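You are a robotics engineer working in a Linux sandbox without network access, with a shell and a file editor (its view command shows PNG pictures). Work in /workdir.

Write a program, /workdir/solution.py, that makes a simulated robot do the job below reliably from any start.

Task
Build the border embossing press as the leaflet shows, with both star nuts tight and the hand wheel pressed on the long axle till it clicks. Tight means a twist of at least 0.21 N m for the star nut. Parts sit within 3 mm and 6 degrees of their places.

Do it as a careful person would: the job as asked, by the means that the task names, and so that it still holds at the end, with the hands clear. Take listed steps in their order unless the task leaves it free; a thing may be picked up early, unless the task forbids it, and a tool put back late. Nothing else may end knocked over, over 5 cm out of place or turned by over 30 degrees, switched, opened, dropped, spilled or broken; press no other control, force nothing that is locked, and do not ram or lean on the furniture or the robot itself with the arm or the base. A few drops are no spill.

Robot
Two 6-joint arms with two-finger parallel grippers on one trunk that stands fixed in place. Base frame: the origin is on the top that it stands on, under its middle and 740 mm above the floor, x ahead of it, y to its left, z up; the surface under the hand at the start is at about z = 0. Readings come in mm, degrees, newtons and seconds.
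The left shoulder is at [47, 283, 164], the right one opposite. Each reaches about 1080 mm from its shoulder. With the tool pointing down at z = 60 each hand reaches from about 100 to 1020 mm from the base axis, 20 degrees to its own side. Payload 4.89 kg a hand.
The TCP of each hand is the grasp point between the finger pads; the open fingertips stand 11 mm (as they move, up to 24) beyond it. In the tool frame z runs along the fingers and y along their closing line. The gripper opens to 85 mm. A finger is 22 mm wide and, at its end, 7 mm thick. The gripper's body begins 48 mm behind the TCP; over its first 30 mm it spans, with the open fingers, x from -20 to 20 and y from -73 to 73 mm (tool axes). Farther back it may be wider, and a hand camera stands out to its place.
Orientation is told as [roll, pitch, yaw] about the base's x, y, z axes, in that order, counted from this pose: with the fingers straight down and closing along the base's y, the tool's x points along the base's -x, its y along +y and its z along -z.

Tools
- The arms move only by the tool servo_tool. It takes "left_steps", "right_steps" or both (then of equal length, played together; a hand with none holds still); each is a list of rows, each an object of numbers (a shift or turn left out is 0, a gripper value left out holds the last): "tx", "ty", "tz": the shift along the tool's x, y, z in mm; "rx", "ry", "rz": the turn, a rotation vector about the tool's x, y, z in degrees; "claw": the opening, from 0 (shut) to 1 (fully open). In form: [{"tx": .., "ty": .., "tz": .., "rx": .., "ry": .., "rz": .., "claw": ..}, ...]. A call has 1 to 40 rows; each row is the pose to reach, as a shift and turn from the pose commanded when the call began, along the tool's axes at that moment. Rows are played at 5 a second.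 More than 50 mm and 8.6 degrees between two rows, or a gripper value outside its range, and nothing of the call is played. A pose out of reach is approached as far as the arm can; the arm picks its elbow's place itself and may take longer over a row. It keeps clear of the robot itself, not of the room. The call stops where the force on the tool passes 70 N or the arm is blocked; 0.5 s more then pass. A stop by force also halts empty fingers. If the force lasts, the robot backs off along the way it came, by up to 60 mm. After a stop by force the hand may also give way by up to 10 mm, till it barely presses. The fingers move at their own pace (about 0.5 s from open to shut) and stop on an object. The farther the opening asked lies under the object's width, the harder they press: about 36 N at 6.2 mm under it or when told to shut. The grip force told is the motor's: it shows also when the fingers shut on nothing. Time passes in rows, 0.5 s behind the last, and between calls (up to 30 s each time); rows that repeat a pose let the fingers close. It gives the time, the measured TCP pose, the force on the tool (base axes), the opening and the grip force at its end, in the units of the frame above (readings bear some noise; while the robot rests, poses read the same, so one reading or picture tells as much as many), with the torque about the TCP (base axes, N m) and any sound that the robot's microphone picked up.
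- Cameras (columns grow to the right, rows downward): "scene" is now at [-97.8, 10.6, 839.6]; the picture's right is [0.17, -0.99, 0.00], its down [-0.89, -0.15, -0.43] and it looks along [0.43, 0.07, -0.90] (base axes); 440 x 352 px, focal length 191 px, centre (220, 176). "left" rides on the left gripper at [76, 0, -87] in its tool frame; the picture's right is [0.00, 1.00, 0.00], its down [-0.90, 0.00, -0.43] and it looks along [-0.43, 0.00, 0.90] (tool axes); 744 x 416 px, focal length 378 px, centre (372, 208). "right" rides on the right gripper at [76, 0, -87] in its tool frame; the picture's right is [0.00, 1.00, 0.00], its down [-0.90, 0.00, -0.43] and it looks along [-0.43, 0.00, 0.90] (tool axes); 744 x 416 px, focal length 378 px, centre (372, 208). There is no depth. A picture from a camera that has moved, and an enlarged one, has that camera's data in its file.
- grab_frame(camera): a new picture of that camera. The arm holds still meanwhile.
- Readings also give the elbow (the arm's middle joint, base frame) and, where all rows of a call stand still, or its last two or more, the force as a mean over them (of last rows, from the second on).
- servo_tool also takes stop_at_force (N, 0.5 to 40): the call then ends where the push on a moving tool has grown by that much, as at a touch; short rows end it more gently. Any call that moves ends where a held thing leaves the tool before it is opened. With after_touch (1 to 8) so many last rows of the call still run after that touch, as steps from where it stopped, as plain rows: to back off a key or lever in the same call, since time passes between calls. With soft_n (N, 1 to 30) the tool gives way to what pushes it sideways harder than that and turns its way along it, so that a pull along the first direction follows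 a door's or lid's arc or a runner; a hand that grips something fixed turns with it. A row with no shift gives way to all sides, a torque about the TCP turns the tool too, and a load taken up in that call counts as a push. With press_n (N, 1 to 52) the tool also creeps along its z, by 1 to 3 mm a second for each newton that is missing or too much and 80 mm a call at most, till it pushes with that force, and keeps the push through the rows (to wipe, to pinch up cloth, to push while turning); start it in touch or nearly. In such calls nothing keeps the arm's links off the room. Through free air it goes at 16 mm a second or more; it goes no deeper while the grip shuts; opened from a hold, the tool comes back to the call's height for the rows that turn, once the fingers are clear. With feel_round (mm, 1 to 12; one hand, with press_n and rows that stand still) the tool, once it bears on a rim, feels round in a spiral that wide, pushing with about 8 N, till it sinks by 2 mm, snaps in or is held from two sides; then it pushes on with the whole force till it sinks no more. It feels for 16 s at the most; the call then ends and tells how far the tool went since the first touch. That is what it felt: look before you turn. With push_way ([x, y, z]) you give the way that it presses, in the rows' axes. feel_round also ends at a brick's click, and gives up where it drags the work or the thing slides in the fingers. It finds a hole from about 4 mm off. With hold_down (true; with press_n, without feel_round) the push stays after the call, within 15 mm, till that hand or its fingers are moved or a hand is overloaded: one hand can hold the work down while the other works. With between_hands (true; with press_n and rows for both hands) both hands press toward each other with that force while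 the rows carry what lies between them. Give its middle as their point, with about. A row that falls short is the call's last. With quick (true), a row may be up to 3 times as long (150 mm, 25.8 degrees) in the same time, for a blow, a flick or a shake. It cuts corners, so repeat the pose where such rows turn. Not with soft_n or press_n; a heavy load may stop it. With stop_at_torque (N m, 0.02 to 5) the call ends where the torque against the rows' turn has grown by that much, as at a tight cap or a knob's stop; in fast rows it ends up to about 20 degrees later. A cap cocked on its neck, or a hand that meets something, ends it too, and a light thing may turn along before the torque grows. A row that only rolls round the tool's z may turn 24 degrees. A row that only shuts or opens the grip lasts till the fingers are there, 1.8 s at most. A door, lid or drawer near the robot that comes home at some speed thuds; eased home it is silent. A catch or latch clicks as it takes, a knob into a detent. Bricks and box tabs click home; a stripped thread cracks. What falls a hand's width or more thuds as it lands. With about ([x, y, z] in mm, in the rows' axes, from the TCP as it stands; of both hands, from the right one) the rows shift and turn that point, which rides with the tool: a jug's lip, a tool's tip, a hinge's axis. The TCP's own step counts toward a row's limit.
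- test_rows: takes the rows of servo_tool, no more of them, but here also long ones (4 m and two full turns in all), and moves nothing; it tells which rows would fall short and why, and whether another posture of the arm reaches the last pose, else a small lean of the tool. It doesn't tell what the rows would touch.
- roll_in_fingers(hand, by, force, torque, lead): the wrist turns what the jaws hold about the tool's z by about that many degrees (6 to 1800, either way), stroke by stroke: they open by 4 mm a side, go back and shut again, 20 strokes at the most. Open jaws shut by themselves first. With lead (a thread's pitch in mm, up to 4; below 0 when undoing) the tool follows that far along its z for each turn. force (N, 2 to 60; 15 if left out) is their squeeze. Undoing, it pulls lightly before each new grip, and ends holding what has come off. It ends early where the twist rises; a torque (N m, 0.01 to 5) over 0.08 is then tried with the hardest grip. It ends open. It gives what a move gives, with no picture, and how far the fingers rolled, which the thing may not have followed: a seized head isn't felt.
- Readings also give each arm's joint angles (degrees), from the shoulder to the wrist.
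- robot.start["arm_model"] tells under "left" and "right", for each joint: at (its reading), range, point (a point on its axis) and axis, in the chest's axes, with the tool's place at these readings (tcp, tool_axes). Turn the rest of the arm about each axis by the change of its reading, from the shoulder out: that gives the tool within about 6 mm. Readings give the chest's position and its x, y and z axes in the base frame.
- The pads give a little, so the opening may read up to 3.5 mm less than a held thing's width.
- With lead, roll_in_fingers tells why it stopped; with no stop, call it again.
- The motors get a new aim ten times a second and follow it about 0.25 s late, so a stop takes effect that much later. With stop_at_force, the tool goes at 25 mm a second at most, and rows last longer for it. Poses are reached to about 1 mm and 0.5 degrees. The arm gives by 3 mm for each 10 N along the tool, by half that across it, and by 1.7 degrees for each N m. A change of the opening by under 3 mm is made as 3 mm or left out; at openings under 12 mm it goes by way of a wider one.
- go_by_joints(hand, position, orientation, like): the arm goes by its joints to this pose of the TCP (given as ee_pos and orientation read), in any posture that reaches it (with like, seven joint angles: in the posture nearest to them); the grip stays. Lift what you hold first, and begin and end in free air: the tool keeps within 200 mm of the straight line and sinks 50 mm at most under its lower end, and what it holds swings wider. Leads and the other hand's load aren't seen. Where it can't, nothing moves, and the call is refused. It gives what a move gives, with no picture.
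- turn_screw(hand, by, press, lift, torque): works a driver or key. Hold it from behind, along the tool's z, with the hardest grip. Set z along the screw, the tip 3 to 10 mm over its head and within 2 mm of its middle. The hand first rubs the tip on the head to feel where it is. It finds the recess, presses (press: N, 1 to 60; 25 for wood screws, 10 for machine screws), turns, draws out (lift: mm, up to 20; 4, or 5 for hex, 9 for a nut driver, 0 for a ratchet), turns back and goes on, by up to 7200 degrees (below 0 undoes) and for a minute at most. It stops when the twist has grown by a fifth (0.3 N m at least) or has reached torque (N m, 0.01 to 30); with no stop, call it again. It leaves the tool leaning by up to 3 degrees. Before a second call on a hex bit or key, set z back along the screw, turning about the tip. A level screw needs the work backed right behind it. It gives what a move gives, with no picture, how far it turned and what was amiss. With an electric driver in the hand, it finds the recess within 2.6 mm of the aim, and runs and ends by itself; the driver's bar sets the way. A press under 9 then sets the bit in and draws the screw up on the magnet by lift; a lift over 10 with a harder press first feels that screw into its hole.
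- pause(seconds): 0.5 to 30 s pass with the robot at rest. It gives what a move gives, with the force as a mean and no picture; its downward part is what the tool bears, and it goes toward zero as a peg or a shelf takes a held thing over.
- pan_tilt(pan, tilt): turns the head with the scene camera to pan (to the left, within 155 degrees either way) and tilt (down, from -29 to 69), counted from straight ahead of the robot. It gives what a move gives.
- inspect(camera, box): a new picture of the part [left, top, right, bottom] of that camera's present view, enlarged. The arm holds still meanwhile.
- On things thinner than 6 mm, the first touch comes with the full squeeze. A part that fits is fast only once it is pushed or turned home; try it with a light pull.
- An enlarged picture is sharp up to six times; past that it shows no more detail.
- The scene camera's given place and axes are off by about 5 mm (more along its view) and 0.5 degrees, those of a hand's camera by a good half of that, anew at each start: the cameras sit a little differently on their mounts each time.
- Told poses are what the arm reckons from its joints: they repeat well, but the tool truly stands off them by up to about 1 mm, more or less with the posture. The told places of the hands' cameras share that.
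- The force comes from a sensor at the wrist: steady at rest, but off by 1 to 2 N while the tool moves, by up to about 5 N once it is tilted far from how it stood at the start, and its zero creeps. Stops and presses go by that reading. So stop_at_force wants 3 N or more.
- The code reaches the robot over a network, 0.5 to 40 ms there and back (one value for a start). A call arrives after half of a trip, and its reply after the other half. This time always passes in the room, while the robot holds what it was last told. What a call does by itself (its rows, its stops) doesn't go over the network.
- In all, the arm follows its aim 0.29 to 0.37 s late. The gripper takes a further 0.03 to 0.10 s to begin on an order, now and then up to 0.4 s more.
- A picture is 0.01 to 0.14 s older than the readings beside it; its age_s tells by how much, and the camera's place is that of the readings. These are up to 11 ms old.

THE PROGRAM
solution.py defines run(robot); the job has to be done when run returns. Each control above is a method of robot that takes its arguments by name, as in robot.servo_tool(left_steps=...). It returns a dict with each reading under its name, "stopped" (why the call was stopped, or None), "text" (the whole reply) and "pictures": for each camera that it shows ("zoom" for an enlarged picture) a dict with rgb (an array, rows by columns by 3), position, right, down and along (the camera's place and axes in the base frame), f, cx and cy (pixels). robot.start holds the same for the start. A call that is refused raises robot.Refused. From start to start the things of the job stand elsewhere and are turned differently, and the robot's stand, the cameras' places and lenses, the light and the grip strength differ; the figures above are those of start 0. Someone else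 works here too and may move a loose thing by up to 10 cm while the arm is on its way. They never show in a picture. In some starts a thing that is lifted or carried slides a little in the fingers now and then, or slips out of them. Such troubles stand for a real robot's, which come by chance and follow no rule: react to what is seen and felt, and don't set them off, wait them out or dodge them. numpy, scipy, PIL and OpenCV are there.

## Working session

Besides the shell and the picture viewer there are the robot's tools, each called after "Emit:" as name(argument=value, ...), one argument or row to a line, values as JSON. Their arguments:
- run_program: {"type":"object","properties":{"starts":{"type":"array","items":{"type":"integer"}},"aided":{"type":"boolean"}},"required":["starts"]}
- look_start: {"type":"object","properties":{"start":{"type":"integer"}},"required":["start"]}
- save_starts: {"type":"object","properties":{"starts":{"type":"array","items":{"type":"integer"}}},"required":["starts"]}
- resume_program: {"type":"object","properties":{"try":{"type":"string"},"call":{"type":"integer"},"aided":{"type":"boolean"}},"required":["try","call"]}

Start 0 reads:
clock: 0.0
left_ee_pos: [506.2, 241.8, 357.1]
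left_orientation: [0.0, 0.0, 0.0]
left_force: [0.0, 0.0, 0.0]
left_ft_torque: [0.0, 0.0, 0.0]
left_finger_gap: 85.1
left_grasp_force: 0.3
left_joint angles: [5.6, -4.1, 0.0, 92.4, 88.3, 90.0, 5.6]
left_elbow: [29.1, 416.0, 588.0]
right_ee_pos: [586.8, -220.1, 306.8]
right_orientation: [0.0, -0.1, 0.0]
right_force: [0.0, 0.0, 0.0]
right_ft_torque: [0.0, 0.0, 0.0]
right_finger_gap: 85.1
right_grasp_force: 0.0
right_joint angles: [7.0, 7.7, 0.0, 87.7, 95.5, 90.0, 7.0]
right_elbow: [114.9, -406.1, 585.2]
chest position: [-0.0, 0.1, 164.0]
chest axes: [[1.0, 0.0, 0.0], [0.0, 1.0, 0.0], [0.0, 0.0, 1.0]]
head pan, tilt: [9.6, 64.3]
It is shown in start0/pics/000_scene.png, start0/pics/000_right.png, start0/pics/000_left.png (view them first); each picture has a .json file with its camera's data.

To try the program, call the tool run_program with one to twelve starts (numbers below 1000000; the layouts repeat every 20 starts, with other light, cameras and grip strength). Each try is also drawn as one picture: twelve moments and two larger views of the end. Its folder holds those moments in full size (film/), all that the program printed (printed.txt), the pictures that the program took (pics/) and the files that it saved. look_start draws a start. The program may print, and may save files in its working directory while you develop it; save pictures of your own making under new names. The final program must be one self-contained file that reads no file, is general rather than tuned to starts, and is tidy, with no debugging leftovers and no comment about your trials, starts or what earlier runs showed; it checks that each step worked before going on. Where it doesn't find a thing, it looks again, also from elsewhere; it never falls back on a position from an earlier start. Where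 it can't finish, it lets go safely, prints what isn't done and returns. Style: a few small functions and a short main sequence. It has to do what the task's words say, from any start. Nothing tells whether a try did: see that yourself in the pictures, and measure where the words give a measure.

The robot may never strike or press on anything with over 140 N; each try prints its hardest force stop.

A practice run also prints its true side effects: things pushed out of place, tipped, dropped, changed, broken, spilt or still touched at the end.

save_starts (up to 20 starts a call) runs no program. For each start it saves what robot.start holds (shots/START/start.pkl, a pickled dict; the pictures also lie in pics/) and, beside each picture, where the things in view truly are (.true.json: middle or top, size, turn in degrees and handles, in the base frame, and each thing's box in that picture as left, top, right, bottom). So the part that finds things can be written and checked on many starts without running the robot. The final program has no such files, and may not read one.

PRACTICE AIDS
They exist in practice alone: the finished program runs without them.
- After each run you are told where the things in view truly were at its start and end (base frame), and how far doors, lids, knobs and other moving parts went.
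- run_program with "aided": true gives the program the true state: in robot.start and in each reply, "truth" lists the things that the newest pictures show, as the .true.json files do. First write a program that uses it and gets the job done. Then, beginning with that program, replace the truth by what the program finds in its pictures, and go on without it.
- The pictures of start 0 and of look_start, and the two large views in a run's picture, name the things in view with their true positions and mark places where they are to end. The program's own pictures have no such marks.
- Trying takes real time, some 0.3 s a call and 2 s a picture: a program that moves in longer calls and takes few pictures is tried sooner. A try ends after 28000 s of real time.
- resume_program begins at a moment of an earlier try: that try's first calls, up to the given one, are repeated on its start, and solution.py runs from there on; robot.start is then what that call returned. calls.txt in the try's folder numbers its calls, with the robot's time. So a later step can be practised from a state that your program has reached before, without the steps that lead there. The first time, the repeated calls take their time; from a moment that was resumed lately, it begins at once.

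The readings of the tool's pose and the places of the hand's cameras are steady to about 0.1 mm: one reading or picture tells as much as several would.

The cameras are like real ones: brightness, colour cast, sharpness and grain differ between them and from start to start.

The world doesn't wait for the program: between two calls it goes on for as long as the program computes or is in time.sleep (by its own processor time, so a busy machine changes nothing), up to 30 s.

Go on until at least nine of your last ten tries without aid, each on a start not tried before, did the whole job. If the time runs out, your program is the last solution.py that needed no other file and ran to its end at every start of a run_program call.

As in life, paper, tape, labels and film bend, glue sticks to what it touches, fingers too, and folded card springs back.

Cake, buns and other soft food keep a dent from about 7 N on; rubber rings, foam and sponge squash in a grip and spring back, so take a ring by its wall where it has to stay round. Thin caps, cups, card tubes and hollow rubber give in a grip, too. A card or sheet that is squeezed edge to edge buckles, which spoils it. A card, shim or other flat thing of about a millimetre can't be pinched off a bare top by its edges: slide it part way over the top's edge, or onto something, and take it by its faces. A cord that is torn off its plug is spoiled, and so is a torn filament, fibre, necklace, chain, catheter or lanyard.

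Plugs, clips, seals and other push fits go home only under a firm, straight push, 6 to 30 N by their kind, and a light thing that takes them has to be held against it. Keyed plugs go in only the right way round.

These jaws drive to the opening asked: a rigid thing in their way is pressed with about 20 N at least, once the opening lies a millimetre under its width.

```bash
cd /workdir; ls -laR . | head -50; cat start0/pics/*.json; nproc; free -g; python3 -c "import numpy, scipy, cv2, PIL; print(numpy.__version__, scipy.__version__, cv2.__version__, PIL.__version__)"; python3 --version
```

```text
.:
total 16
drwxr-xr-x  4 agent agent 4096 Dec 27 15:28 .
drwxr-xr-x 22 root  root  4096 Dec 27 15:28 ..
drwxr-xr-x  2 agent agent 4096 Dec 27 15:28 pics
drwxr-xr-x  3 agent agent 4096 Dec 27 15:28 start0

./pics:
total 8
drwxr-xr-x 2 agent agent 4096 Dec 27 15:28 .
drwxr-xr-x 4 agent agent 4096 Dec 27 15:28 ..

./start0:
total 12
drwxr-xr-x 3 agent agent 4096 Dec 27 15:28 .
drwxr-xr-x 4 agent agent 4096 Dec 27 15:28 ..
drwxr-xr-x 2 agent agent 4096 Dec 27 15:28 pics

./start0/pics:
total 1132
drwxr-xr-x 2 agent agent   4096 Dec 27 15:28 .
drwxr-xr-x 3 agent agent   4096 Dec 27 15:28 ..
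-rw-r--r-- 1 agent agent    194 Jan  1  1970 000_left.json
-rw-r--r-- 1 agent agent 423285 Jan  1  1970 000_left.png
-rw-r--r-- 1 agent agent    191 Jan  1  1970 000_right.json
-rw-r--r-- 1 agent agent 444412 Jan  1  1970 000_right.png
-rw-r--r-- 1 agent agent    194 Jan  1  1970 000_scene.json
-rw-r--r-- 1 agent agent 265246 Jan  1  1970 000_scene.png
{"position": [430.0, 242.3, 444.5], "right": [-0.0005, 1.0, -0.0005], "down": [0.9029, 0.0007, 0.4299], "along": [0.4299, -0.0001, -0.9029], "f": 377.6, "cx": 372.0, "cy": 208.0, "age_s": 0.044}{"position": [510.2, -219.8, 392.5], "right": [-0.0, 1.0, 0.0007], "down": [0.9021, -0.0002, 0.4315], "along": [0.4315, 0.0006, -0.9021], "f": 377.6, "cx": 372.0, "cy": 208.0, "age_s": 0.039}{"position": [-97.8, 10.6, 839.6], "right": [0.1671, -0.9859, 0.0], "down": [-0.8884, -0.1506, -0.4336], "along": [0.4275, 0.0725, -0.9011], "f": 191.2, "cx": 220.0, "cy": 176.0, "age_s": 0.041}2
               total        used        free      shared  buff/cache   available
Mem:               3           0           3           0           0           3
Swap:              0           0           0
2.3.5 1.16.1 4.12.0 12.3.0
Python 3.13.15
```

View /workdir/start0/pics/000_scene.png

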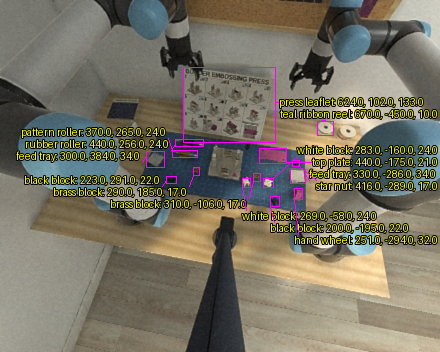

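View /workdir/start0/pics/000_right.png

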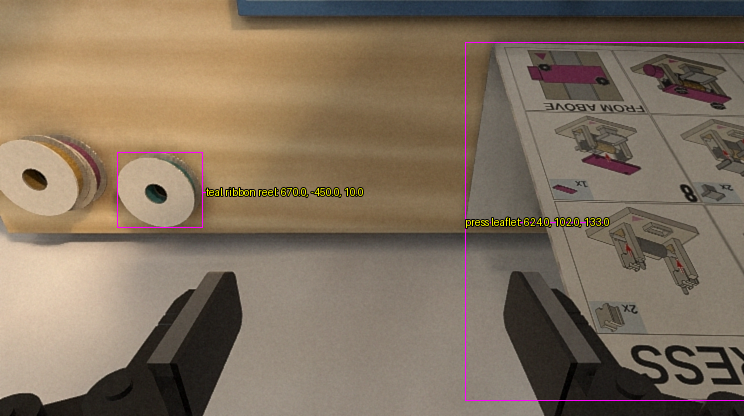

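View /workdir/start0/pics/000_left.png

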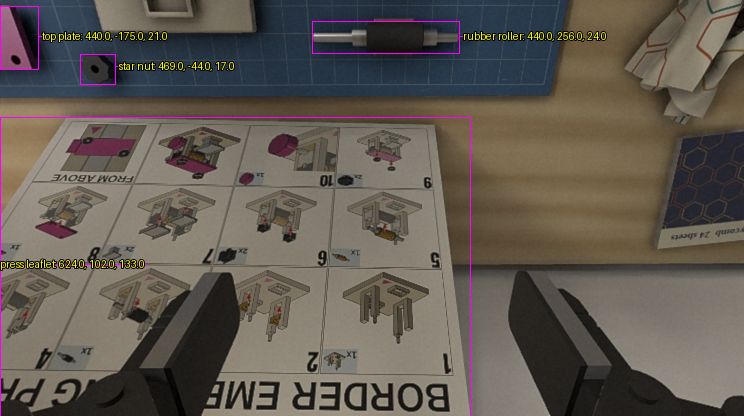

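Emit:
save_starts(
  starts=[0,1,2,3,4,5,6,7,8,9,10,11,12,13,14,15,16,17,18,19],
)

```text
shots/0: start.pkl, pics/000_scene.true.json, pics/000_right.true.json, pics/000_left.true.json
shots/1: start.pkl, pics/000_scene.true.json, pics/000_right.true.json, pics/000_left.true.json
shots/2: start.pkl, pics/000_scene.true.json, pics/000_right.true.json, pics/000_left.true.json
shots/3: start.pkl, pics/000_scene.true.json, pics/000_right.true.json, pics/000_left.true.json
shots/4: start.pkl, pics/000_scene.true.json, pics/000_right.true.json, pics/000_left.true.json
shots/5: start.pkl, pics/000_scene.true.json, pics/000_right.true.json, pics/000_left.true.json
shots/6: start.pkl, pics/000_scene.true.json, pics/000_right.true.json, pics/000_left.true.json
shots/7: start.pkl, pics/000_scene.true.json, pics/000_right.true.json, pics/000_left.true.json
shots/8: start.pkl, pics/000_scene.true.json, pics/000_right.true.json, pics/000_left.true.json
shots/9: start.pkl, pics/000_scene.true.json, pics/000_right.true.json, pics/000_left.true.json
shots/10: start.pkl, pics/000_scene.true.json, pics/000_right.true.json, pics/000_left.true.json
shots/11: start.pkl, pics/000_scene.true.json, pics/000_right.true.json, pics/000_left.true.json
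shots/12: start.pkl, pics/000_scene.true.json, pics/000_right.true.json, pics/000_left.true.json
shots/13: start.pkl, pics/000_scene.true.json, pics/000_right.true.json, pics/000_left.true.json
shots/14: start.pkl, pics/000_scene.true.json, pics/000_right.true.json, pics/000_left.true.json
shots/15: start.pkl, pics/000_scene.true.json, pics/000_right.true.json, pics/000_left.true.json
shots/16: start.pkl, pics/000_scene.true.json, pics/000_right.true.json, pics/000_left.true.json
shots/17: start.pkl, pics/000_scene.true.json, pics/000_right.true.json, pics/000_left.true.json
shots/18: start.pkl, pics/000_scene.true.json, pics/000_right.true.json, pics/000_left.true.json
shots/19: start.pkl, pics/000_scene.true.json, pics/000_right.true.json, pics/000_left.true.json
```

Emit:
look_start(
  start=1,
)

```text
clock: 0.0
left_ee_pos: [531.9, 178.3, 328.0]
left_orientation: [0.0, 0.0, 0.0]
left_force: [0.0, 0.0, 0.0]
left_ft_torque: [0.0, 0.0, 0.0]
left_finger_gap: 85.2
left_grasp_force: 0.0
left_joint angles: [12.5, 2.9, 0.0, 89.8, 92.7, 90.0, 12.5]
left_elbow: [78.8, 409.1, 587.9]
right_ee_pos: [504.2, -312.8, 340.1]
right_orientation: [0.0, 0.0, 0.1]
right_force: [0.0, 0.0, 0.0]
right_ft_torque: [0.0, 0.0, 0.0]
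right_finger_gap: 85.2
right_grasp_force: 0.0
right_joint angles: [-3.5, -7.5, 0.0, 97.9, 90.4, 90.0, -3.5]
right_elbow: [4.9, -410.0, 584.9]
chest position: [0.1, -0.0, 164.1]
chest axes: [[1.0, 0.0004, 0.0], [-0.0004, 1.0, 0.0], [0.0, 0.0, 1.0]]
head pan, tilt: [-7.6, 60.1]
pictures: runs/002_start1/pics/000_scene.png, runs/002_start1/pics/000_right.png, runs/002_start1/pics/000_left.png
```

```bash
cd /workdir; cat shots/0/pics/000_scene.true.json; echo; cat shots/0/pics/000_left.true.json; echo; python3 -c "
import pickle
d=pickle.load(open('shots/0/start.pkl','rb'))
for k,v in d.items():
    if k=='pictures':
        for c,p in v.items(): print(c,{a:(b if a!='rgb' else b.shape) for a,b in p.items()})
    else: print(k,v)
"
```

```text
{"time_s": 0.0, "things": [{"name": "brass block", "centre": [290.0, 185.0, 17.0], "size": [21.0, 34.0, 16.0], "yaw": -93.0, "tilt": 0, "foot_top_z": [9.0, 25.0], "box": [193, 167, 199, 175]}, {"name": "brass block", "centre": [310.0, -106.0, 17.0], "size": [21.0, 34.0, 16.0], "yaw": 79.0, "tilt": 0, "foot_top_z": [9.0, 25.0], "box": [253, 173, 260, 181]}, {"name": "white block", "centre": [269.0, -58.0, 24.0], "size": [21.0, 34.0, 30.0], "yaw": -64.0, "tilt": 0, "foot_top_z": [9.0, 39.0], "box": [242, 178, 250, 187]}, {"name": "white block", "centre": [283.0, -160.0, 24.0], "size": [21.0, 34.0, 30.0], "yaw": 161.0, "tilt": 0, "foot_top_z": [9.0, 39.0], "box": [263, 178, 273, 187]}, {"name": "black block", "centre": [223.0, 291.0, 22.0], "size": [21.0, 34.0, 26.0], "yaw": 176.0, "tilt": 0, "foot_top_z": [9.0, 35.0], "box": [166, 176, 176, 183]}, {"name": "black block", "centre": [200.0, -195.0, 22.0], "size": [21.0, 34.0, 26.0], "yaw": 129.0, "tilt": 0, "foot_top_z": [9.0, 35.0], "box": [270, 196, 279, 206]}, {"name": "rubber roller",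 "centre": [440.0, 256.0, 24.0], "size": [29.0, 29.0, 146.0], "yaw": 180.0, "tilt": 90, "foot_top_z": [9.0, 38.0], "box": [175, 139, 203, 146]}, {"name": "pattern roller", "centre": [370.0, 265.0, 24.0], "size": [29.0, 29.0, 128.0], "yaw": -180.0, "tilt": 90, "foot_top_z": [9.0, 38.0], "box": [172, 150, 197, 157]}, {"name": "top plate", "centre": [440.0, -175.0, 21.0], "size": [132.0, 58.0, 8.0], "yaw": -90.0, "tilt": 0, "foot_top_z": [17.0, 25.0], "box": [259, 148, 286, 163]}, {"name": "feed tray", "centre": [330.0, -286.0, 34.0], "size": [58.0, 60.0, 50.0], "yaw": 6.0, "tilt": 0, "foot_top_z": [9.0, 60.0], "box": [290, 169, 305, 183]}, {"name": "feed tray", "centre": [300.0, 384.0, 34.0], "size": [58.0, 60.0, 50.0], "yaw": -19.0, "tilt": 0, "foot_top_z": [9.0, 60.0], "box": [146, 151, 164, 167]}, {"name": "hand wheel", "centre": [251.0, -294.0, 32.0], "size": [47.0, 47.0, 22.0], "yaw": -141.0, "tilt": 89, "foot_top_z": [8.0, 57.0], "box": [294, 188, 302, 199]}, {"name": "star nut", "centre": [469.0, -44.0, 17.0], "size": [28.0, 27.0, 16.0], "yaw": -40.0, "tilt": 0, "foot_top_z": [9.0, 25.0]}, {"name": "star nut", "centre": [416.0, -289.0, 17.0], "size": [28.0, 27.0, 16.0], "yaw": 39.0, "tilt": 0, "foot_top_z": [9.0, 25.0], "box": [292, 160, 299, 166]}, {"name": "press leaflet", "centre": [624.0, 102.0, 133.0], "size": [420.0, 193.0, 265.0], "yaw": -91.0, "tilt": 0, "foot_top_z": [0.0, 265.0], "box": [183, 67, 275, 142]}, {"name": "teal ribbon reel", "centre": [670.0, -450.0, 10.0], "size": [80.0, 76.0, 20.0], "yaw": 90.0, "tilt": 0, "foot_top_z": [0.0, 20.0], "box": [317, 121, 333, 135]}]}
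{"time_s": 0.0, "things": [{"name": "brass block", "centre": [290.0, 185.0, 17.0], "size": [21.0, 34.0, 16.0], "yaw": -93.0, "tilt": 0, "foot_top_z": [9.0, 25.0]}, {"name": "brass block", "centre": [310.0, -106.0, 17.0], "size": [21.0, 34.0, 16.0], "yaw": 79.0, "tilt": 0, "foot_top_z": [9.0, 25.0]}, {"name": "white block", "centre": [269.0, -58.0, 24.0], "size": [21.0, 34.0, 30.0], "yaw": -64.0, "tilt": 0, "foot_top_z": [9.0, 39.0]}, {"name": "white block", "centre": [283.0, -160.0, 24.0], "size": [21.0, 34.0, 30.0], "yaw": 161.0, "tilt": 0, "foot_top_z": [9.0, 39.0]}, {"name": "black block", "centre": [223.0, 291.0, 22.0], "size": [21.0, 34.0, 26.0], "yaw": 176.0, "tilt": 0, "foot_top_z": [9.0, 35.0]}, {"name": "black block", "centre": [200.0, -195.0, 22.0], "size": [21.0, 34.0, 26.0], "yaw": 129.0, "tilt": 0, "foot_top_z": [9.0, 35.0]}, {"name": "rubber roller", "centre": [440.0, 256.0, 24.0], "size": [29.0, 29.0, 146.0], "yaw": 180.0, "tilt": 90, "foot_top_z": [9.0, 38.0], "box": [312, 21, 459, 53]}, {"name": "pattern roller", "centre": [370.0, 265.0, 24.0], "size": [29.0, 29.0, 128.0], "yaw": -180.0, "tilt": 90, "foot_top_z": [9.0, 38.0]}, {"name": "top plate", "centre": [440.0, -175.0, 21.0], "size": [132.0, 58.0, 8.0], "yaw": -90.0, "tilt": 0, "foot_top_z": [17.0, 25.0], "box": [0, 6, 38, 69]}, {"name": "feed tray", "centre": [330.0, -286.0, 34.0], "size": [58.0, 60.0, 50.0], "yaw": 6.0, "tilt": 0, "foot_top_z": [9.0, 60.0]}, {"name": "feed tray", "centre": [300.0, 384.0, 34.0], "size": [58.0, 60.0, 50.0], "yaw": -19.0, "tilt": 0, "foot_top_z": [9.0, 60.0]}, {"name": "hand wheel", "centre": [251.0, -294.0, 32.0], "size": [47.0, 47.0, 22.0], "yaw": -141.0, "tilt": 89, "foot_top_z": [8.0, 57.0]}, {"name": "star nut", "centre": [469.0, -44.0, 17.0], "size": [28.0, 27.0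, 16.0], "yaw": -40.0, "tilt": 0, "foot_top_z": [9.0, 25.0], "box": [80, 54, 115, 84]}, {"name": "star nut", "centre": [416.0, -289.0, 17.0], "size": [28.0, 27.0, 16.0], "yaw": 39.0, "tilt": 0, "foot_top_z": [9.0, 25.0]}, {"name": "press leaflet", "centre": [624.0, 102.0, 133.0], "size": [420.0, 193.0, 265.0], "yaw": -91.0, "tilt": 0, "foot_top_z": [0.0, 265.0], "box": [0, 117, 470, 416]}, {"name": "teal ribbon reel", "centre": [670.0, -450.0, 10.0], "size": [80.0, 76.0, 20.0], "yaw": 90.0, "tilt": 0, "foot_top_z": [0.0, 20.0]}]}
stopped None
text clock: 0.0
left_ee_pos: [506.2, 241.8, 357.1]
left_orientation: [0.0, 0.0, 0.0]
left_force: [0.0, 0.0, 0.0]
left_ft_torque: [0.0, 0.0, 0.0]
left_finger_gap: 85.1
left_grasp_force: 0.3
left_joint angles: [5.6, -4.1, 0.0, 92.4, 88.3, 90.0, 5.6]
left_elbow: [29.1, 416.0, 588.0]
right_ee_pos: [586.8, -220.1, 306.8]
right_orientation: [0.0, -0.1, 0.0]
right_force: [0.0, 0.0, 0.0]
right_ft_torque: [0.0, 0.0, 0.0]
right_finger_gap: 85.1
right_grasp_force: 0.0
right_joint angles: [7.0, 7.7, 0.0, 87.7, 95.5, 90.0, 7.0]
right_elbow: [114.9, -406.1, 585.2]
chest position: [-0.0, 0.1, 164.0]
chest axes: [[1.0, 0.0, 0.0], [0.0, 1.0, 0.0], [0.0, 0.0, 1.0]]
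head pan, tilt: [9.6, 64.3]
clock 0.0
left_ee_pos [506.2, 241.8, 357.1]
left_orientation [0.0, 0.0, 0.0]
left_force [0.0, 0.0, 0.0]
left_ft_torque [0.0, 0.0, 0.0]
left_finger_gap 85.1
left_grasp_force 0.3
left_joint angles [5.6, -4.1, 0.0, 92.4, 88.3, 90.0, 5.6]
left_elbow [29.1, 416.0, 588.0]
right_ee_pos [586.8, -220.1, 306.8]
right_orientation [0.0, -0.1, 0.0]
right_force [0.0, 0.0, 0.0]
right_ft_torque [0.0, 0.0, 0.0]
right_finger_gap 85.1
right_grasp_force 0.0
right_joint angles [7.0, 7.7, 0.0, 87.7, 95.5, 90.0, 7.0]
right_elbow [114.9, -406.1, 585.2]
chest position [-0.0, 0.1, 164.0]
chest axes [[1.0, 0.0, 0.0], [0.0, 1.0, 0.0], [0.0, 0.0, 1.0]]
head pan, tilt [9.6, 64.3]
scene {'position': array([-97.8,  10.6, 839.6]), 'right': array([ 0.1671, -0.9859,  0.    ]), 'down': array([-0.8884, -0.1506, -0.4336]), 'along': array([ 0.4275,  0.0725, -0.9011]), 'f': 191.2, 'cx': 220.0, 'cy': 176.0, 'age_s': 0.041, 'rgb': (352, 440, 3)}
right {'position': array([ 510.2, -219.8,  392.5]), 'right': array([-0.e+00,  1.e+00,  7.e-04]), 'down': array([ 9.021e-01, -2.000e-04,  4.315e-01]), 'along': array([ 4.315e-01,  6.000e-04, -9.021e-01]), 'f': 377.6, 'cx': 372.0, 'cy': 208.0, 'age_s': 0.039, 'rgb': (416, 744, 3)}
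left {'position': array([430. , 242.3, 444.5]), 'right': array([-5.e-04,  1.e+00, -5.e-04]), 'down': array([9.029e-01, 7.000e-04, 4.299e-01]), 'along': array([ 4.299e-01, -1.000e-04, -9.029e-01]), 'f': 377.6, 'cx': 372.0, 'cy': 208.0, 'age_s': 0.044, 'rgb': (416, 744, 3)}
arm_model {'left': {'at': [5.56, -4.09, 0.0, 92.43, 88.33, 89.98, 5.57], 'range': [[-170.0, 170.0], [-95.0, 112.0], [0.0, 0.0], [2.0, 164.0], [-66.0, 273.0], [-170.0, 170.0], [-175.0, 175.0]], 'point': [[60.0, 420.0, 0.0], [46.6, 282.7, 0.0], [46.6, 282.7, 0.0], [29.2, 416.0, 424.0], [419.2, 378.0, 435.3], [406.8, 251.6, 435.3], [506.4, 241.8, 335.3]], 'axis': [[0.0, 0.0, -1.0], [0.097, 0.9953, 0.0], [0.0, 0.0, 0.0], [0.097, 0.9953, 0.0], [-0.097, -0.9953, 0.0], [0.9953, -0.097, -0.0002], [0.0002, 0.0004, 1.0]], 'slides': [False, False, False, False, False, False, False], 'tcp': [506.3, 241.8, 193.2], 'tool_axes': [[-1.0, 0.0, 0.0002], [0.0, 1.0, -0.0004], [-0.0002, -0.0004, -1.0]]}, 'right': {'at': [7.03, 7.66, 0.0, 87.71, 95.47, 90.0, 7.04], 'range': [[-170.0, 170.0], [-95.0, 112.0], [0.0, 0.0], [2.0, 164.0], [-66.0, 273.0], [-170.0, 170.0], [-175.0, 175.0]], 'point': [[60.0, -420.0, 0.0], [43.1, -283.0, 0.0], [43.1, -283.0, 0.0], [115.4, -406.1, 421.2], [502.7, -358.3, 384.5], [487.2, -232.3, 384.5], [586.6, -220.0, 284.7]], 'axis': [[0.0, 0.0, 1.0], [-0.1224, 0.9925, 0.0], [0.0, 0.0, 0.0], [-0.1224, 0.9925, 0.0], [0.1224, -0.9925, 0.0], [-0.9925, -0.1224, -0.0017], [0.0016, 0.0003, -1.0]], 'slides': [False, False, False, False, False, False, False], 'tcp': [586.8, -220.0, 142.6], 'tool_axes': [[-1.0, 0.0001, -0.0016], [0.0001, 1.0, 0.0003], [0.0016, 0.0003, -1.0]]}}
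```

View /workdir/runs/002_start1/pics/000_scene.png

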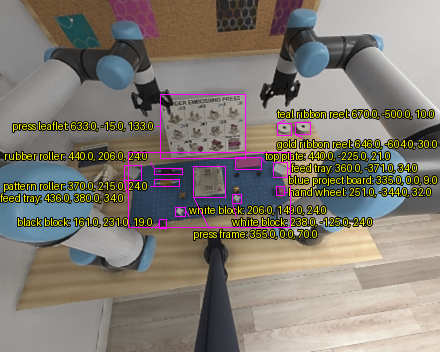

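```bash
cd /workdir; cat > tab.py <<'E'
import json,glob,collections
for s in range(20):
    seen={}
    for c in ['scene','left','right']:
        for t in json.load(open(f'shots/{s}/pics/000_{c}.true.json'))['things']:
            seen[(t['name'],tuple(t['centre']))]=t
    print('== start',s)
    for k,t in sorted(seen.items()):
        if 'reel' in k[0]: continue
        ex={a:b for a,b in t.items() if a not in('name','centre','size','yaw','tilt','foot_top_z','box')}
        print('  ',t['name'],[int(x) for x in t['centre']],[int(x) for x in t['size']],t['yaw'],t['tilt'],ex or '')
E
python3 tab.py | head -150
```

```text
== start 0
   black block [200, -195, 22] [21, 34, 26] 129.0 0 
   black block [223, 291, 22] [21, 34, 26] 176.0 0 
   brass block [290, 185, 17] [21, 34, 16] -93.0 0 
   brass block [310, -106, 17] [21, 34, 16] 79.0 0 
   feed tray [300, 384, 34] [58, 60, 50] -19.0 0 
   feed tray [330, -286, 34] [58, 60, 50] 6.0 0 
   hand wheel [251, -294, 32] [47, 47, 22] -141.0 89 
   pattern roller [370, 265, 24] [29, 29, 128] -180.0 90 
   press leaflet [624, 102, 133] [420, 193, 265] -91.0 0 
   rubber roller [440, 256, 24] [29, 29, 146] 180.0 90 
   star nut [416, -289, 17] [28, 27, 16] 39.0 0 
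   star nut [469, -44, 17] [28, 27, 16] -40.0 0 
   top plate [440, -175, 21] [132, 58, 8] -90.0 0 
   white block [269, -58, 24] [21, 34, 30] -64.0 0 
   white block [283, -160, 24] [21, 34, 30] 161.0 0 
== start 1
   black block [161, 231, 19] [21, 34, 26] -83.0 22 
   blue project board [335, 0, 9] [780, 330, 17] -90.0 0 
   feed tray [360, -371, 34] [58, 60, 50] 143.0 0 
   feed tray [436, 380, 34] [58, 60, 50] 146.0 0 
   hand wheel [251, -344, 32] [47, 47, 22] -141.0 89 
   pattern roller [370, 215, 24] [29, 29, 128] -180.0 90 
   press frame [355, 0, 70] [150, 160, 123] -90.0 0 
   press leaflet [633, -15, 133] [420, 193, 265] -90.0 0 
   rubber roller [440, 206, 24] [29, 29, 146] 180.0 90 
   top plate [440, -225, 21] [132, 58, 8] -90.0 0 
   white block [206, 149, 24] [21, 34, 30] -37.0 0 
   white block [238, -125, 24] [21, 34, 30] -40.0 0 
== start 2
   black block [195, -169, 22] [21, 34, 26] 53.0 0 
   black block [265, 261, 22] [21, 34, 26] -17.0 0 
   brass block [448, -277, 17] [21, 34, 16] 7.0 0 
   brass block [522, 346, 11] [21, 34, 16] 28.0 90 
   feed tray [331, 420, 34] [58, 60, 50] 10.0 0 
   feed tray [356, -336, 34] [58, 60, 50] -70.0 0 
   hand wheel [251, -294, 32] [47, 47, 22] -141.0 89 
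   pattern roller [370, 265, 24] [29, 29, 128] -180.0 90 
   press leaflet [621, 71, 133] [420, 193, 265] -91.0 0 
   rubber roller [440, 256, 24] [29, 29, 146] 180.0 90 
   star nut [343, -198, 17] [28, 27, 16] 89.0 0 
   top plate [440, -175, 21] [132, 58, 8] -90.0 0 
   white block [193, 227, 24] [21, 34, 30] -49.0 0 
   white block [198, -68, 24] [21, 34, 30] 49.0 0 
== start 3
   black block [282, -300, 19] [21, 34, 26] -34.0 22 
   brass block [371, 363, 17] [21, 34, 16] 33.0 0 
   brass block [394, -184, 17] [21, 34, 16] 138.0 0 
   feed tray [445, -245, 34] [58, 60, 50] -90.0 0 
   feed tray [477, 444, 34] [58, 60, 50] -132.0 0 
   hand wheel [301, -244, 32] [47, 47, 22] -141.0 89 Traceback (most recent call last):
  File "/workdir/tab.py", line 11, in <module>
    print('  ',t['name'],[int(x) for x in t['centre']],[int(x) for x in t['size']],t['yaw'],t['tilt'],ex or '')
                                                                        ~^^^^^^^^
KeyError: 'size'
```

```bash
cd /workdir; cat > tab.py <<'E'
import json,glob,collections
rows=collections.defaultdict(list)
for s in range(20):
    seen={}
    for c in ['scene','left','right']:
        for t in json.load(open(f'shots/{s}/pics/000_{c}.true.json'))['things']:
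            seen[(t['name'],tuple(t.get('centre',())))]=t
    for k,t in sorted(seen.items()):
        if 'size' not in t: print(s,t); continue
        rows[t['name']].append(f"{s}:({','.join(str(int(x)) for x in t['centre'])};{t['yaw']:.0f}{'/%d'%t['tilt'] if t['tilt'] else ''})")
for k,v in rows.items(): print(k,len(v),' '.join(v)); print()
E
python3 tab.py
```

```text
3 {'name': 'napkin', 'centre': [431.0, 661.0, 27.0], 'corners': [[307.0, 641.0, 8.0], [522.0, 565.0, 8.0], [581.0, 646.0, 15.0], [329.0, 767.0, 45.0]], 'top_z': 71.0, 'own_corners': [[329.0, 767.0, 45.0], [367.0, 630.0, 0.0], [522.0, 565.0, 8.0], [581.0, 646.0, 15.0]], 'lies_open': 0.23}
5 {'name': 'napkin', 'centre': [431.0, 561.0, 27.0], 'corners': [[307.0, 541.0, 8.0], [522.0, 465.0, 8.0], [581.0, 546.0, 15.0], [329.0, 667.0, 45.0]], 'top_z': 71.0, 'own_corners': [[329.0, 667.0, 45.0], [367.0, 530.0, 0.0], [522.0, 465.0, 8.0], [581.0, 546.0, 15.0]], 'lies_open': 0.23}
7 {'name': 'napkin', 'centre': [381.0, 761.0, 27.0], 'corners': [[257.0, 741.0, 8.0], [472.0, 665.0, 8.0], [531.0, 746.0, 15.0], [279.0, 867.0, 45.0]], 'top_z': 71.0, 'own_corners': [[279.0, 867.0, 45.0], [317.0, 730.0, 0.0], [472.0, 665.0, 8.0], [531.0, 746.0, 15.0]], 'lies_open': 0.23}
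8 {'name': 'napkin', 'centre': [431.0, 711.0, 27.0], 'corners': [[307.0, 691.0, 8.0], [522.0, 615.0, 8.0], [581.0, 696.0, 15.0], [329.0, 817.0, 45.0]], 'top_z': 71.0, 'own_corners': [[329.0, 817.0, 45.0], [367.0, 680.0, 0.0], [522.0, 615.0, 8.0], [581.0, 696.0, 15.0]], 'lies_open': 0.23}
10 {'name': 'napkin', 'centre': [381.0, 711.0, 27.0], 'corners': [[257.0, 691.0, 8.0], [472.0, 615.0, 8.0], [531.0, 696.0, 15.0], [279.0, 817.0, 45.0]], 'top_z': 71.0, 'own_corners': [[279.0, 817.0, 45.0], [317.0, 680.0, 0.0], [472.0, 615.0, 8.0], [531.0, 696.0, 15.0]], 'lies_open': 0.23}
black block 35 0:(200,-195,22;129) 0:(223,291,22;176) 1:(161,231,19;-83/22) 2:(195,-169,22;53) 2:(265,261,22;-17) 3:(282,-300,19;-34/22) 4:(272,252,22;135) 4:(305,-301,22;22) 5:(206,-373,11;-4/90) 5:(298,350,22;39) 6:(237,-399,13;-140) 6:(287,339,22;-126) 7:(188,-229,13;34) 8:(233,-94,22;23) 8:(316,452,22;29) 9:(230,-182,22;-49) 9:(320,296,22;6) 10:(181,-73,22;6) 11:(176,-315,13;-69) 11:(279,328,22;81) 12:(263,280,22;39) 12:(285,-204,22;151) 13:(250,128,22;144) 14:(219,-345,13;105) 14:(316,405,22;112) 15:(246,310,22;-66) 15:(283,-127,22;8) 16:(289,-201,22;37) 16:(294,339,22;-172) 17:(196,-398,13;-15) 17:(241,291,22;31) 18:(236,-179,22;154) 18:(313,344,22;168) 19:(283,-354,13;-121) 19:(305,329,22;26)

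brass block 31 0:(290,185,17;-93) 0:(310,-106,17;79) 2:(448,-277,17;7) 2:(522,346,11;28/90) 3:(371,363,17;33) 3:(394,-184,17;138) 4:(374,-314,17;48) 4:(391,375,17;-172) 5:(524,389,17;110) 6:(345,247,17;101) 6:(389,-198,17;-20) 7:(324,-158,17;71) 8:(541,-207,17;-51) 9:(538,384,17;-57) 10:(299,355,17;-126) 10:(488,-222,17;11) 11:(340,-35,17;-87) 11:(480,429,17;163) 12:(554,-285,16;136/28) 13:(412,223,17;80) 14:(350,-31,17;-143) 14:(563,-153,13;-128/17) 15:(364,-241,17;-127) 15:(563,393,12;-11/28) 16:(352,-192,17;-2) 16:(501,369,17;26) 17:(483,-283,17;130) 18:(340,-85,17;-87) 18:(353,288,17;-147) 19:(348,298,17;-13) 19:(352,-50,17;91)

feed tray 36 0:(300,384,34;-19) 0:(330,-286,34;6) 1:(360,-371,34;143) 1:(436,380,34;146) 2:(331,420,34;10) 2:(356,-336,34;-70) 3:(445,-245,34;-90) 3:(477,444,34;-132) 4:(497,-369,34;80) 4:(497,333,34;-115) 5:(388,333,34;-23) 5:(546,-360,34;-179) 6:(399,-307,34;-170) 6:(495,414,34;176) 7:(417,-182,34;95) 7:(543,521,21;-79/64) 8:(379,479,34;-1) 8:(427,-237,34;-54) 9:(424,457,30;52/17) 9:(523,-379,21;40/64) 10:(292,-128,34;-163) 11:(423,545,24;97/74) 11:(537,-270,34;-95) 12:(412,429,34;-90) 12:(460,-338,34;-74) 13:(537,247,34;-166) 14:(449,-287,34;-17) 14:(535,545,24;-94/73) 15:(481,-345,24;-84/74) 15:(487,450,34;-176) 16:(525,-328,34;-44) 16:(545,481,21;-47/64) 17:(546,-306,34;-4) 18:(447,492,21;26/64) 18:(473,-333,34;178) 19:(501,-268,34;-3)

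hand wheel 19 0:(251,-294,32;-141/89) 1:(251,-344,32;-141/89) 2:(251,-294,32;-141/89) 3:(301,-244,32;-141/89) 4:(301,-344,32;-141/89) 5:(301,-344,32;-141/89) 6:(301,-294,32;-141/89) 7:(251,-144,32;-141/89) 8:(301,-194,32;-141/89) 9:(301,-294,32;-141/89) 10:(251,-194,32;-141/89) 11:(301,-244,32;-141/89) 12:(301,-294,32;-141/89) 14:(301,-244,32;-141/89) 15:(301,-244,32;-141/89) 16:(301,-294,32;-141/89) 17:(301,-294,32;-141/89) 18:(301,-294,32;-141/89) 19:(301,-244,32;-141/89)

pattern roller 20 0:(370,265,24;-180/90) 1:(370,215,24;-180/90) 2:(370,265,24;-180/90) 3:(420,315,24;-180/90) 4:(420,215,24;-180/90) 5:(420,215,24;-180/90) 6:(420,265,24;-180/90) 7:(370,415,24;-180/90) 8:(420,365,24;-180/90) 9:(420,265,24;-180/90) 10:(370,365,24;-180/90) 11:(420,315,24;-180/90) 12:(420,265,24;-180/90) 13:(420,115,24;-180/90) 14:(420,315,24;-180/90) 15:(420,315,24;-180/90) 16:(420,265,24;-180/90) 17:(420,265,24;-180/90) 18:(420,265,24;-180/90) 19:(420,315,24;-180/90)

press leaflet 20 0:(624,102,133;-91) 1:(633,-15,133;-90) 2:(621,71,133;-91) 3:(674,98,133;-88) 4:(677,-38,133;-90) 5:(665,-40,133;-90) 6:(672,62,133;-90) 7:(619,154,133;-89) 8:(671,159,133;-89) 9:(669,68,133;-91) 10:(621,204,133;-88) 11:(677,139,133;-90) 12:(678,13,133;-90) 13:(678,-120,133;-88) 14:(683,96,133;-90) 15:(673,95,133;-91) 16:(675,18,133;-89) 17:(672,-13,133;-93) 18:(680,-40,133;-90) 19:(673,126,133;-87)

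rubber roller 20 0:(440,256,24;180/90) 1:(440,206,24;180/90) 2:(440,256,24;180/90) 3:(490,306,24;180/90) 4:(490,206,24;180/90) 5:(490,206,24;180/90) 6:(490,256,24;180/90) 7:(440,406,24;180/90) 8:(490,356,24;180/90) 9:(490,256,24;180/90) 10:(440,356,24;180/90) 11:(490,306,24;180/90) 12:(490,256,24;180/90) 13:(490,106,24;180/90) 14:(490,306,24;180/90) 15:(490,306,24;180/90) 16:(490,256,24;180/90) 17:(490,256,24;180/90) 18:(490,256,24;180/90) 19:(490,306,24;180/90)

star nut 24 0:(416,-289,17;39) 0:(469,-44,17;-40) 2:(343,-198,17;89) 3:(377,-53,17;37) 3:(379,-249,17;50) 5:(529,-62,17;28) 6:(528,-76,17;168) 6:(565,-217,13;-108/90) 7:(328,-108,17;176) 7:(377,87,17;-157) 8:(527,120,17;-60) 10:(377,-200,17;60) 10:(477,109,17;-65) 11:(357,-104,17;-109) 11:(407,-90,17;-90) 13:(527,-462,17;-112) 13:(546,-267,17;92) 14:(361,-187,17;-121) 15:(435,-90,17;-94) 15:(567,-159,13;-90/90) 18:(385,-278,17;-4) 18:(501,-53,17;-177) 19:(373,-176,17;-47) 19:(434,-12,17;18)

teal ribbon reel 13 0:(670,-450,10;90) 1:(670,-500,10;90) 2:(670,-450,10;90) 4:(720,-500,10;90) 7:(670,-300,10;90) 8:(720,-350,10;90) 9:(720,-450,10;90) 12:(720,-450,10;90) 13:(720,-600,10;90) 14:(720,-400,10;90) 16:(720,-450,10;90) 17:(720,-450,10;90) 18:(720,-450,10;90)

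top plate 20 0:(440,-175,21;-90) 1:(440,-225,21;-90) 2:(440,-175,21;-90) 3:(490,-125,21;-90) 4:(490,-225,21;-90) 5:(490,-225,21;-90) 6:(490,-175,21;-90) 7:(440,-25,21;-90) 8:(490,-75,21;-90) 9:(490,-175,21;-90) 10:(440,-75,21;-90) 11:(490,-125,21;-90) 12:(490,-175,21;-90) 13:(490,-325,21;-90) 14:(490,-125,21;-90) 15:(490,-125,21;-90) 16:(490,-175,21;-90) 17:(490,-175,21;-90) 18:(490,-175,21;-90) 19:(490,-125,21;-90)

white block 38 0:(269,-58,24;-64) 0:(283,-160,24;161) 1:(206,149,24;-37) 1:(238,-125,24;-40) 2:(193,227,24;-49) 2:(198,-68,24;49) 3:(237,-21,24;99) 3:(302,269,24;-18) 4:(279,-117,24;101) 4:(281,-190,24;-176) 5:(216,148,20;80/22) 5:(232,-137,24;127) 6:(248,215,24;-106) 6:(259,-62,24;76) 7:(219,82,24;46) 8:(177,274,15;-6) 9:(181,-66,15;-90) 9:(232,165,24;-102) 10:(181,273,24;36) 10:(233,-9,24;119) 11:(268,-41,24;50) 11:(336,248,24;25) 12:(248,-122,24;-67) 12:(332,393,24;117) 13:(232,-255,24;-174) 13:(288,19,24;-166) 14:(201,259,15;155) 14:(255,-47,24;-134) 15:(208,-75,20;-51/22) 15:(338,437,24;-161) 16:(208,207,20;-121/22) 16:(281,-124,24;-23) 17:(197,-139,11;153/90) 17:(288,160,24;-167) 18:(285,211,24;-100) 18:(330,-217,24;69) 19:(256,258,24;-12) 19:(280,-11,24;119)

blue project board 9 1:(335,0,9;-90) 5:(385,0,9;-90) 7:(335,200,9;-90) 8:(385,150,9;-90) 10:(335,150,9;-90) 13:(385,-100,9;-90) 16:(385,50,9;-90) 17:(385,50,9;-90) 19:(385,100,9;-90)

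gold ribbon reel 6 1:(646,-604,30;90) 2:(646,-554,30;90) 4:(696,-604,30;90) 12:(696,-554,30;90) 13:(696,-704,30;90) 17:(696,-554,30;90)

press frame 15 1:(355,0,70;-90) 5:(405,0,70;-90) 6:(405,50,70;-90) 7:(355,200,70;-90) 8:(405,150,70;-90) 9:(405,50,70;-90) 10:(355,150,70;-90) 11:(405,100,70;-90) 12:(405,50,70;-90) 13:(405,-100,70;-90) 14:(405,100,70;-90) 15:(405,100,70;-90) 16:(405,50,70;-90) 17:(405,50,70;-90) 19:(405,100,70;-90)

patterned paper pad 1 3:(665,740,5;-83)

pink ribbon reel 3 4:(700,-600,10;90) 12:(700,-550,10;90) 13:(700,-700,10;90)
```

```bash
mkdir -p /workdir/dev; cd /workdir; cat > dev/lib0.py <<'E'
import numpy as np, cv2, pickle
from scipy.spatial.transform import Rotation as Rot
R0=np.diag([-1.,1,-1])
def rpy2R(o): return Rot.from_euler('xyz',o,degrees=True).as_matrix()@R0
def R2rpy(R): return Rot.from_matrix(R@R0).as_euler('xyz',degrees=True)
class Bot:
    def __init__(s,robot):
        s.r=robot; s.last=robot.start
    def pose(s,h): return np.array(s.last[h+'_ee_pos'],float), rpy2R(s.last[h+'_orientation'])
    def move(s,h,p,R=None,claw=None,step=45,astep=8,hold=1,**kw):
        p0,Ra=s.pose(h)
        if R is None: R=Ra
        d=Ra.T@(np.array(p,float)-p0); rv=Rot.from_matrix(Ra.T@R).as_rotvec(degrees=True)
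        n=int(max(1,np.ceil(np.linalg.norm(d)/step),np.ceil(np.linalg.norm(rv)/astep)))
        rows=[]
        for i in list(range(1,n+1))+[n]*hold:
            a=d*i/n; b=rv*i/n
            row=dict(tx=a[0],ty=a[1],tz=a[2],rx=b[0],ry=b[1],rz=b[2])
            if claw is not None: row['claw']=claw
            rows.append({k:float(v) for k,v in row.items()})
        s.last=s.r.servo_tool(**{h+'_steps':rows},**kw)
        return s.last
E
cat dev/lib0.py > solution.py; cat >> solution.py <<'E'
def run(robot):
    b=Bot(robot)
    r=b.move('left',[400,102,360],rpy2R([0,0,0]))
    print(r['text']); print(r.keys(), r['pictures'].keys())
    r=b.move('left',[400,102,290],rpy2R([0,-30,0]))
    print(r['text'])
    g=robot.grab_frame(camera='left'); print(g['text'], g.keys())
    pic=g['pictures']['left']
    # leaflet face corners
    for j,z in enumerate([200,125,50]):
        for i,y in enumerate([250,150,50,-50]):
            P=np.array([528+96*z/265,y,z])-pic['position']
            u=pic['cx']+pic['f']*P@pic['right']/(P@pic['along']); v=pic['cy']+pic['f']*P@pic['down']/(P@pic['along'])
            w=pic['f']*65/(P@pic['along'])
            box=[int(max(0,u-w)),int(max(0,v-w*.8)),int(min(744,u+w)),int(min(416,v+w*.8))]
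            z_=robot.inspect(camera='left',box=box)
            print(box,{k:(v if k!='rgb' else v.shape) for k,v in z_['pictures']['zoom'].items()})
E
```

```text
(no output)
```

Emit:
run_program(
  starts=[0],
)

```text
start 0: the program ran to its end; ended at 4 s after 15 calls; force stops 0; side effects: none; picture: runs/003_start0/film.png
truly, at the start (base frame, mm): brass block middle [290.0, 185.0, 17.0], turned -93.0 degrees; brass block middle [310.0, -106.0, 17.0], turned 79.0 degrees; white block middle [269.0, -58.0, 24.0], turned -64.0 degrees; white block middle [283.0, -160.0, 24.0], turned 161.0 degrees; black block middle [223.0, 291.0, 22.0], turned 176.0 degrees; black block middle [200.0, -195.0, 22.0], turned 129.0 degrees; rubber roller middle [440.0, 256.0, 24.0], turned 180.0 degrees; pattern roller middle [370.0, 265.0, 24.0], turned -180.0 degrees; top plate middle [440.0, -175.0, 21.0], turned -90.0 degrees; feed tray middle [330.0, -286.0, 34.0], turned 6.0 degrees; feed tray middle [300.0, 384.0, 34.0], turned -19.0 degrees; hand wheel middle [251.0, -294.0, 32.0], turned -141.0 degrees; star nut middle [469.0, -44.0, 17.0], turned -40.0 degrees; star nut middle [416.0, -289.0, 17.0], turned 39.0 degrees; press leaflet middle [624.0, 102.0, 133.0], turned -91.0 degrees; teal ribbon reel middle [670.0, -450.0, 10.0], turned 90.0 degrees
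truly, at the end (base frame, mm): brass block middle [290.0, 185.0, 17.0], turned -93.0 degrees; brass block middle [310.0, -106.0, 17.0], turned 79.0 degrees; white block middle [269.0, -58.0, 24.0], turned -64.0 degrees; white block middle [283.0, -160.0, 24.0], turned 161.0 degrees; black block middle [223.0, 291.0, 22.0], turned 176.0 degrees; black block middle [200.0, -195.0, 22.0], turned 129.0 degrees; rubber roller middle [440.0, 256.0, 24.0], turned 180.0 degrees; pattern roller middle [370.0, 265.0, 24.0], turned -180.0 degrees; top plate middle [440.0, -175.0, 21.0], turned -90.0 degrees; feed tray middle [330.0, -286.0, 34.0], turned 6.0 degrees; feed tray middle [300.0, 384.0, 34.0], turned -19.0 degrees; hand wheel middle [251.0, -294.0, 32.0], turned -141.0 degrees; star nut middle [469.0, -44.0, 17.0], turned -40.0 degrees; star nut middle [416.0, -289.0, 17.0], turned 39.0 degrees; press frame middle [355.0, 50.0, 70.0], turned -90.0 degrees; blue project board middle [335.0, 50.0, 9.0], turned -90.0 degrees
ition': array([290.5, 102.7, 328.2]), 'right': array([-0.0015,  1.    , -0.0014]), 'down': array([0.5672, 0.002 , 0.8235]), 'along': array([ 8.235e-01,  4.000e-04, -5.672e-01]), 'f': 1309.0, 'cx': 985.6, 'cy': -69.3, 'age_s': 0.037, 'rgb': (416, 744, 3)}
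[460, 144, 601, 257] {'position': array([290.5, 102.7, 328.2]), 'right': array([-0.0015,  1.    , -0.0014]), 'down': array([0.5672, 0.002 , 0.8235]), 'along': array([ 8.235e-01,  3.000e-04, -5.672e-01]), 'f': 1390.1, 'cx': -211.5, 'cy': 235.6, 'age_s': 0.023, 'rgb': (416, 744, 3)}
[352, 144, 493, 257] {'position': array([290.5, 102.7, 328.2]), 'right': array([-0.0015,  1.    , -0.0014]), 'down': array([0.5672, 0.002 , 0.8236]), 'along': array([ 8.236e-01,  3.000e-04, -5.672e-01]), 'f': 1390.1, 'cx': 186.1, 'cy': 235.6, 'age_s': 0.02, 'rgb': (416, 744, 3)}
[244, 144, 385, 256] {'position': array([290.5, 102.7, 328.2]), 'right': array([-0.0014,  1.    , -0.0014]), 'down': array([0.5672, 0.002 , 0.8236]), 'along': array([ 8.236e-01,  3.000e-04, -5.672e-01]), 'f': 1402.5, 'cx': 585.6, 'cy': 237.7, 'age_s': 0.016, 'rgb': (416, 744, 3)}
[135, 143, 276, 256] {'position': array([290.5, 102.7, 328.2]), 'right': array([-0.0014,  1.    , -0.0014]), 'down': array([0.5672, 0.002 , 0.8236]), 'along': array([ 8.236e-01,  3.000e-04, -5.672e-01]), 'f': 1390.1, 'cx': 985.0, 'cy': 239.3, 'age_s': 0.036, 'rgb': (416, 744, 3)}
[456, 68, 589, 175] {'position': array([290.5, 102.7, 328.2]), 'right': array([-0.0014,  1.    , -0.0014]), 'down': array([0.5671, 0.0019, 0.8236]), 'along': array([ 8.236e-01,  3.000e-04, -5.671e-01]), 'f': 1468.0, 'cx': -213.1, 'cy': 544.3, 'age_s': 0.033, 'rgb': (416, 744, 3)}
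[353, 68, 487, 175] {'position': array([290.5, 102.7, 328.3]), 'right': array([-0.0014,  1.    , -0.0014]), 'down': array([0.5671, 0.0019, 0.8236]), 'along': array([ 8.236e-01,  3.000e-04, -5.671e-01]), 'f': 1468.0, 'cx': 185.4, 'cy': 544.3, 'age_s': 0.029, 'rgb': (416, 744, 3)}
[251, 68, 384, 175] {'position': array([290.5, 102.7, 328.3]), 'right': array([-0.0014,  1.    , -0.0014]), 'down': array([0.5671, 0.0019, 0.8236]), 'along': array([ 8.236e-01,  3.000e-04, -5.671e-01]), 'f': 1468.0, 'cx': 583.9, 'cy': 544.3, 'age_s': 0.049, 'rgb': (416, 744, 3)}
[148, 68, 281, 174] {'position': array([290.5, 102.7, 328.3]), 'right': array([-0.0014,  1.    , -0.0014]), 'down': array([0.5671, 0.0019, 0.8236]), 'along': array([ 8.236e-01,  3.000e-04, -5.671e-01]), 'f': 1481.9, 'cx': 990.1, 'cy': 549.4, 'age_s': 0.046, 'rgb': (416, 744, 3)}
```

```bash
cd /workdir; ls runs/003_start0 runs/003_start0/pics; head -c 2500 runs/003_start0/printed.txt; cat runs/003_start0/calls.txt | head
```

```text
runs/003_start0:
calls.txt
film
film.png
pics
printed.txt
solution.py

runs/003_start0/pics:
000_left.json
000_left.png
000_right.json
000_right.png
000_scene.json
000_scene.png
003_left.json
003_left.png
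004_zoom.json
004_zoom.png
005_zoom.json
005_zoom.png
006_zoom.json
006_zoom.png
007_zoom.json
007_zoom.png
008_zoom.json
008_zoom.png
009_zoom.json
009_zoom.png
010_zoom.json
010_zoom.png
011_zoom.json
011_zoom.png
012_zoom.json
012_zoom.png
013_zoom.json
013_zoom.png
014_zoom.json
014_zoom.png
015_zoom.json
015_zoom.png
clock: 1.6
left_ee_pos: [400.0, 102.1, 359.7]
left_orientation: [0.0, 0.0, 0.0]
left_force: [0.5, 0.1, -0.5]
left_ft_torque: [-0.02, 0.06, 0.03]
left_finger_gap: 85.1
left_grasp_force: 0.1
left_joint angles: [26.4, -6.2, 0.0, 94.0, 87.8, 90.0, 26.4]
left_elbow: [16.1, 434.0, 587.0]
right_ee_pos: [586.7, -220.1, 306.7]
right_orientation: [0.0, -0.1, 0.0]
right_force: [-0.3, 0.1, 0.0]
right_ft_torque: [-0.02, -0.04, 0.0]
right_finger_gap: 85.1
right_grasp_force: 0.0
right_joint angles: [7.0, 7.7, 0.0, 87.7, 95.5, 90.0, 7.0]
right_elbow: [114.9, -406.1, 585.2]
left joints allow a turn about the tool's z of: [200.0, -140.0]
chest position: [-0.0, 0.1, 164.0]
chest axes: [[1.0, 0.0, 0.0], [0.0, 1.0, 0.0], [0.0, 0.0, 1.0]]
head pan, tilt: [9.6, 64.3]
dict_keys(['stopped', 'text', 'clock', 'left_ee_pos', 'left_orientation', 'left_force', 'left_ft_torque', 'left_finger_gap', 'left_grasp_force', 'left_joint angles', 'left_elbow', 'right_ee_pos', 'right_orientation', 'right_force', 'right_ft_torque', 'right_finger_gap', 'right_grasp_force', 'right_joint angles', 'right_elbow', "left joints allow a turn about the tool's z of", 'chest position', 'chest axes', 'head pan, tilt', 'pictures']) dict_keys([])
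clock: 3.2
left_ee_pos: [400.1, 102.6, 290.4]
left_orientation: [-0.1, -30.0, 0.1]
left_force: [-1.3, -0.6, -1.0]
left_ft_torque: [0.08, -0.25, 0.08]
left_finger_gap: 85.1
left_grasp_force: 0.0
left_joint angles: [35.0, -13.9, 0.0, 121.6, 133.0, 106.6, 31.4]
left_elbow: [-28.1, 473.1, 576.9]
right_ee_pos: [586.8, -220.0, 306.8]
right_orientation: [0.0, -0.1, 0.0]
right_force: [-0.2, 0.0, 0.1]
right_ft_torque: [-0.01, -0.03, 0.0]
right_finger_gap: 85.1
right_grasp_force: 0.0
right_joint angles: [7.0, 7.7, 0.0, 87.7, 95.5, 90.0, 7.0]
right_elbow: [114.9, -406.1, 585.2]
left joints allow a turn about the tool's z of: [200.0, -140.0]
chest position: [-0.0, 0.1, 164.0]
chest axes: [[1.0, 0.0, 0.0], [0.0, 1.0, 0.0], [0.0, 0.0, 1.0]]
head pan, tilt: [9.6, 64.3]
taken dict_keys(['stopped', 'text', 'taken', 'pictures'])
[466, 229, 615, 349] {'position': array([290.5, 102.8, 328.2]), 'right': array([-0.0015,  1.    , -0.0015]), 'down': array([0.5673, 0.0021, 0.8235]), 'along': array([ 8.235e-01,  4.000e-04, -5.673e-01]), 'f': 1309.0, 'cx': -212.1, 'cy': -72.8, 'age_s': 0.047, 'rgb': (416, 744, 3)}
[351, 229, 500, 348] {'position': array([290.5, 102.8, 328.2]), 'right': array([-0.0015,  1.    , -0.0014]), 'down': array([0.5673, 0.0021, 0.8235]), 'along': array([ 8.235e-01,  4.0001 1.6 s servo_tool
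2 3.2 s servo_tool
3 3.3 s grab_frame
4 3.3 s inspect
5 3.3 s inspect
6 3.3 s inspect
7 3.4 s inspect
8 3.4 s inspect
9 3.4 s inspect
10 3.5 s inspect
```

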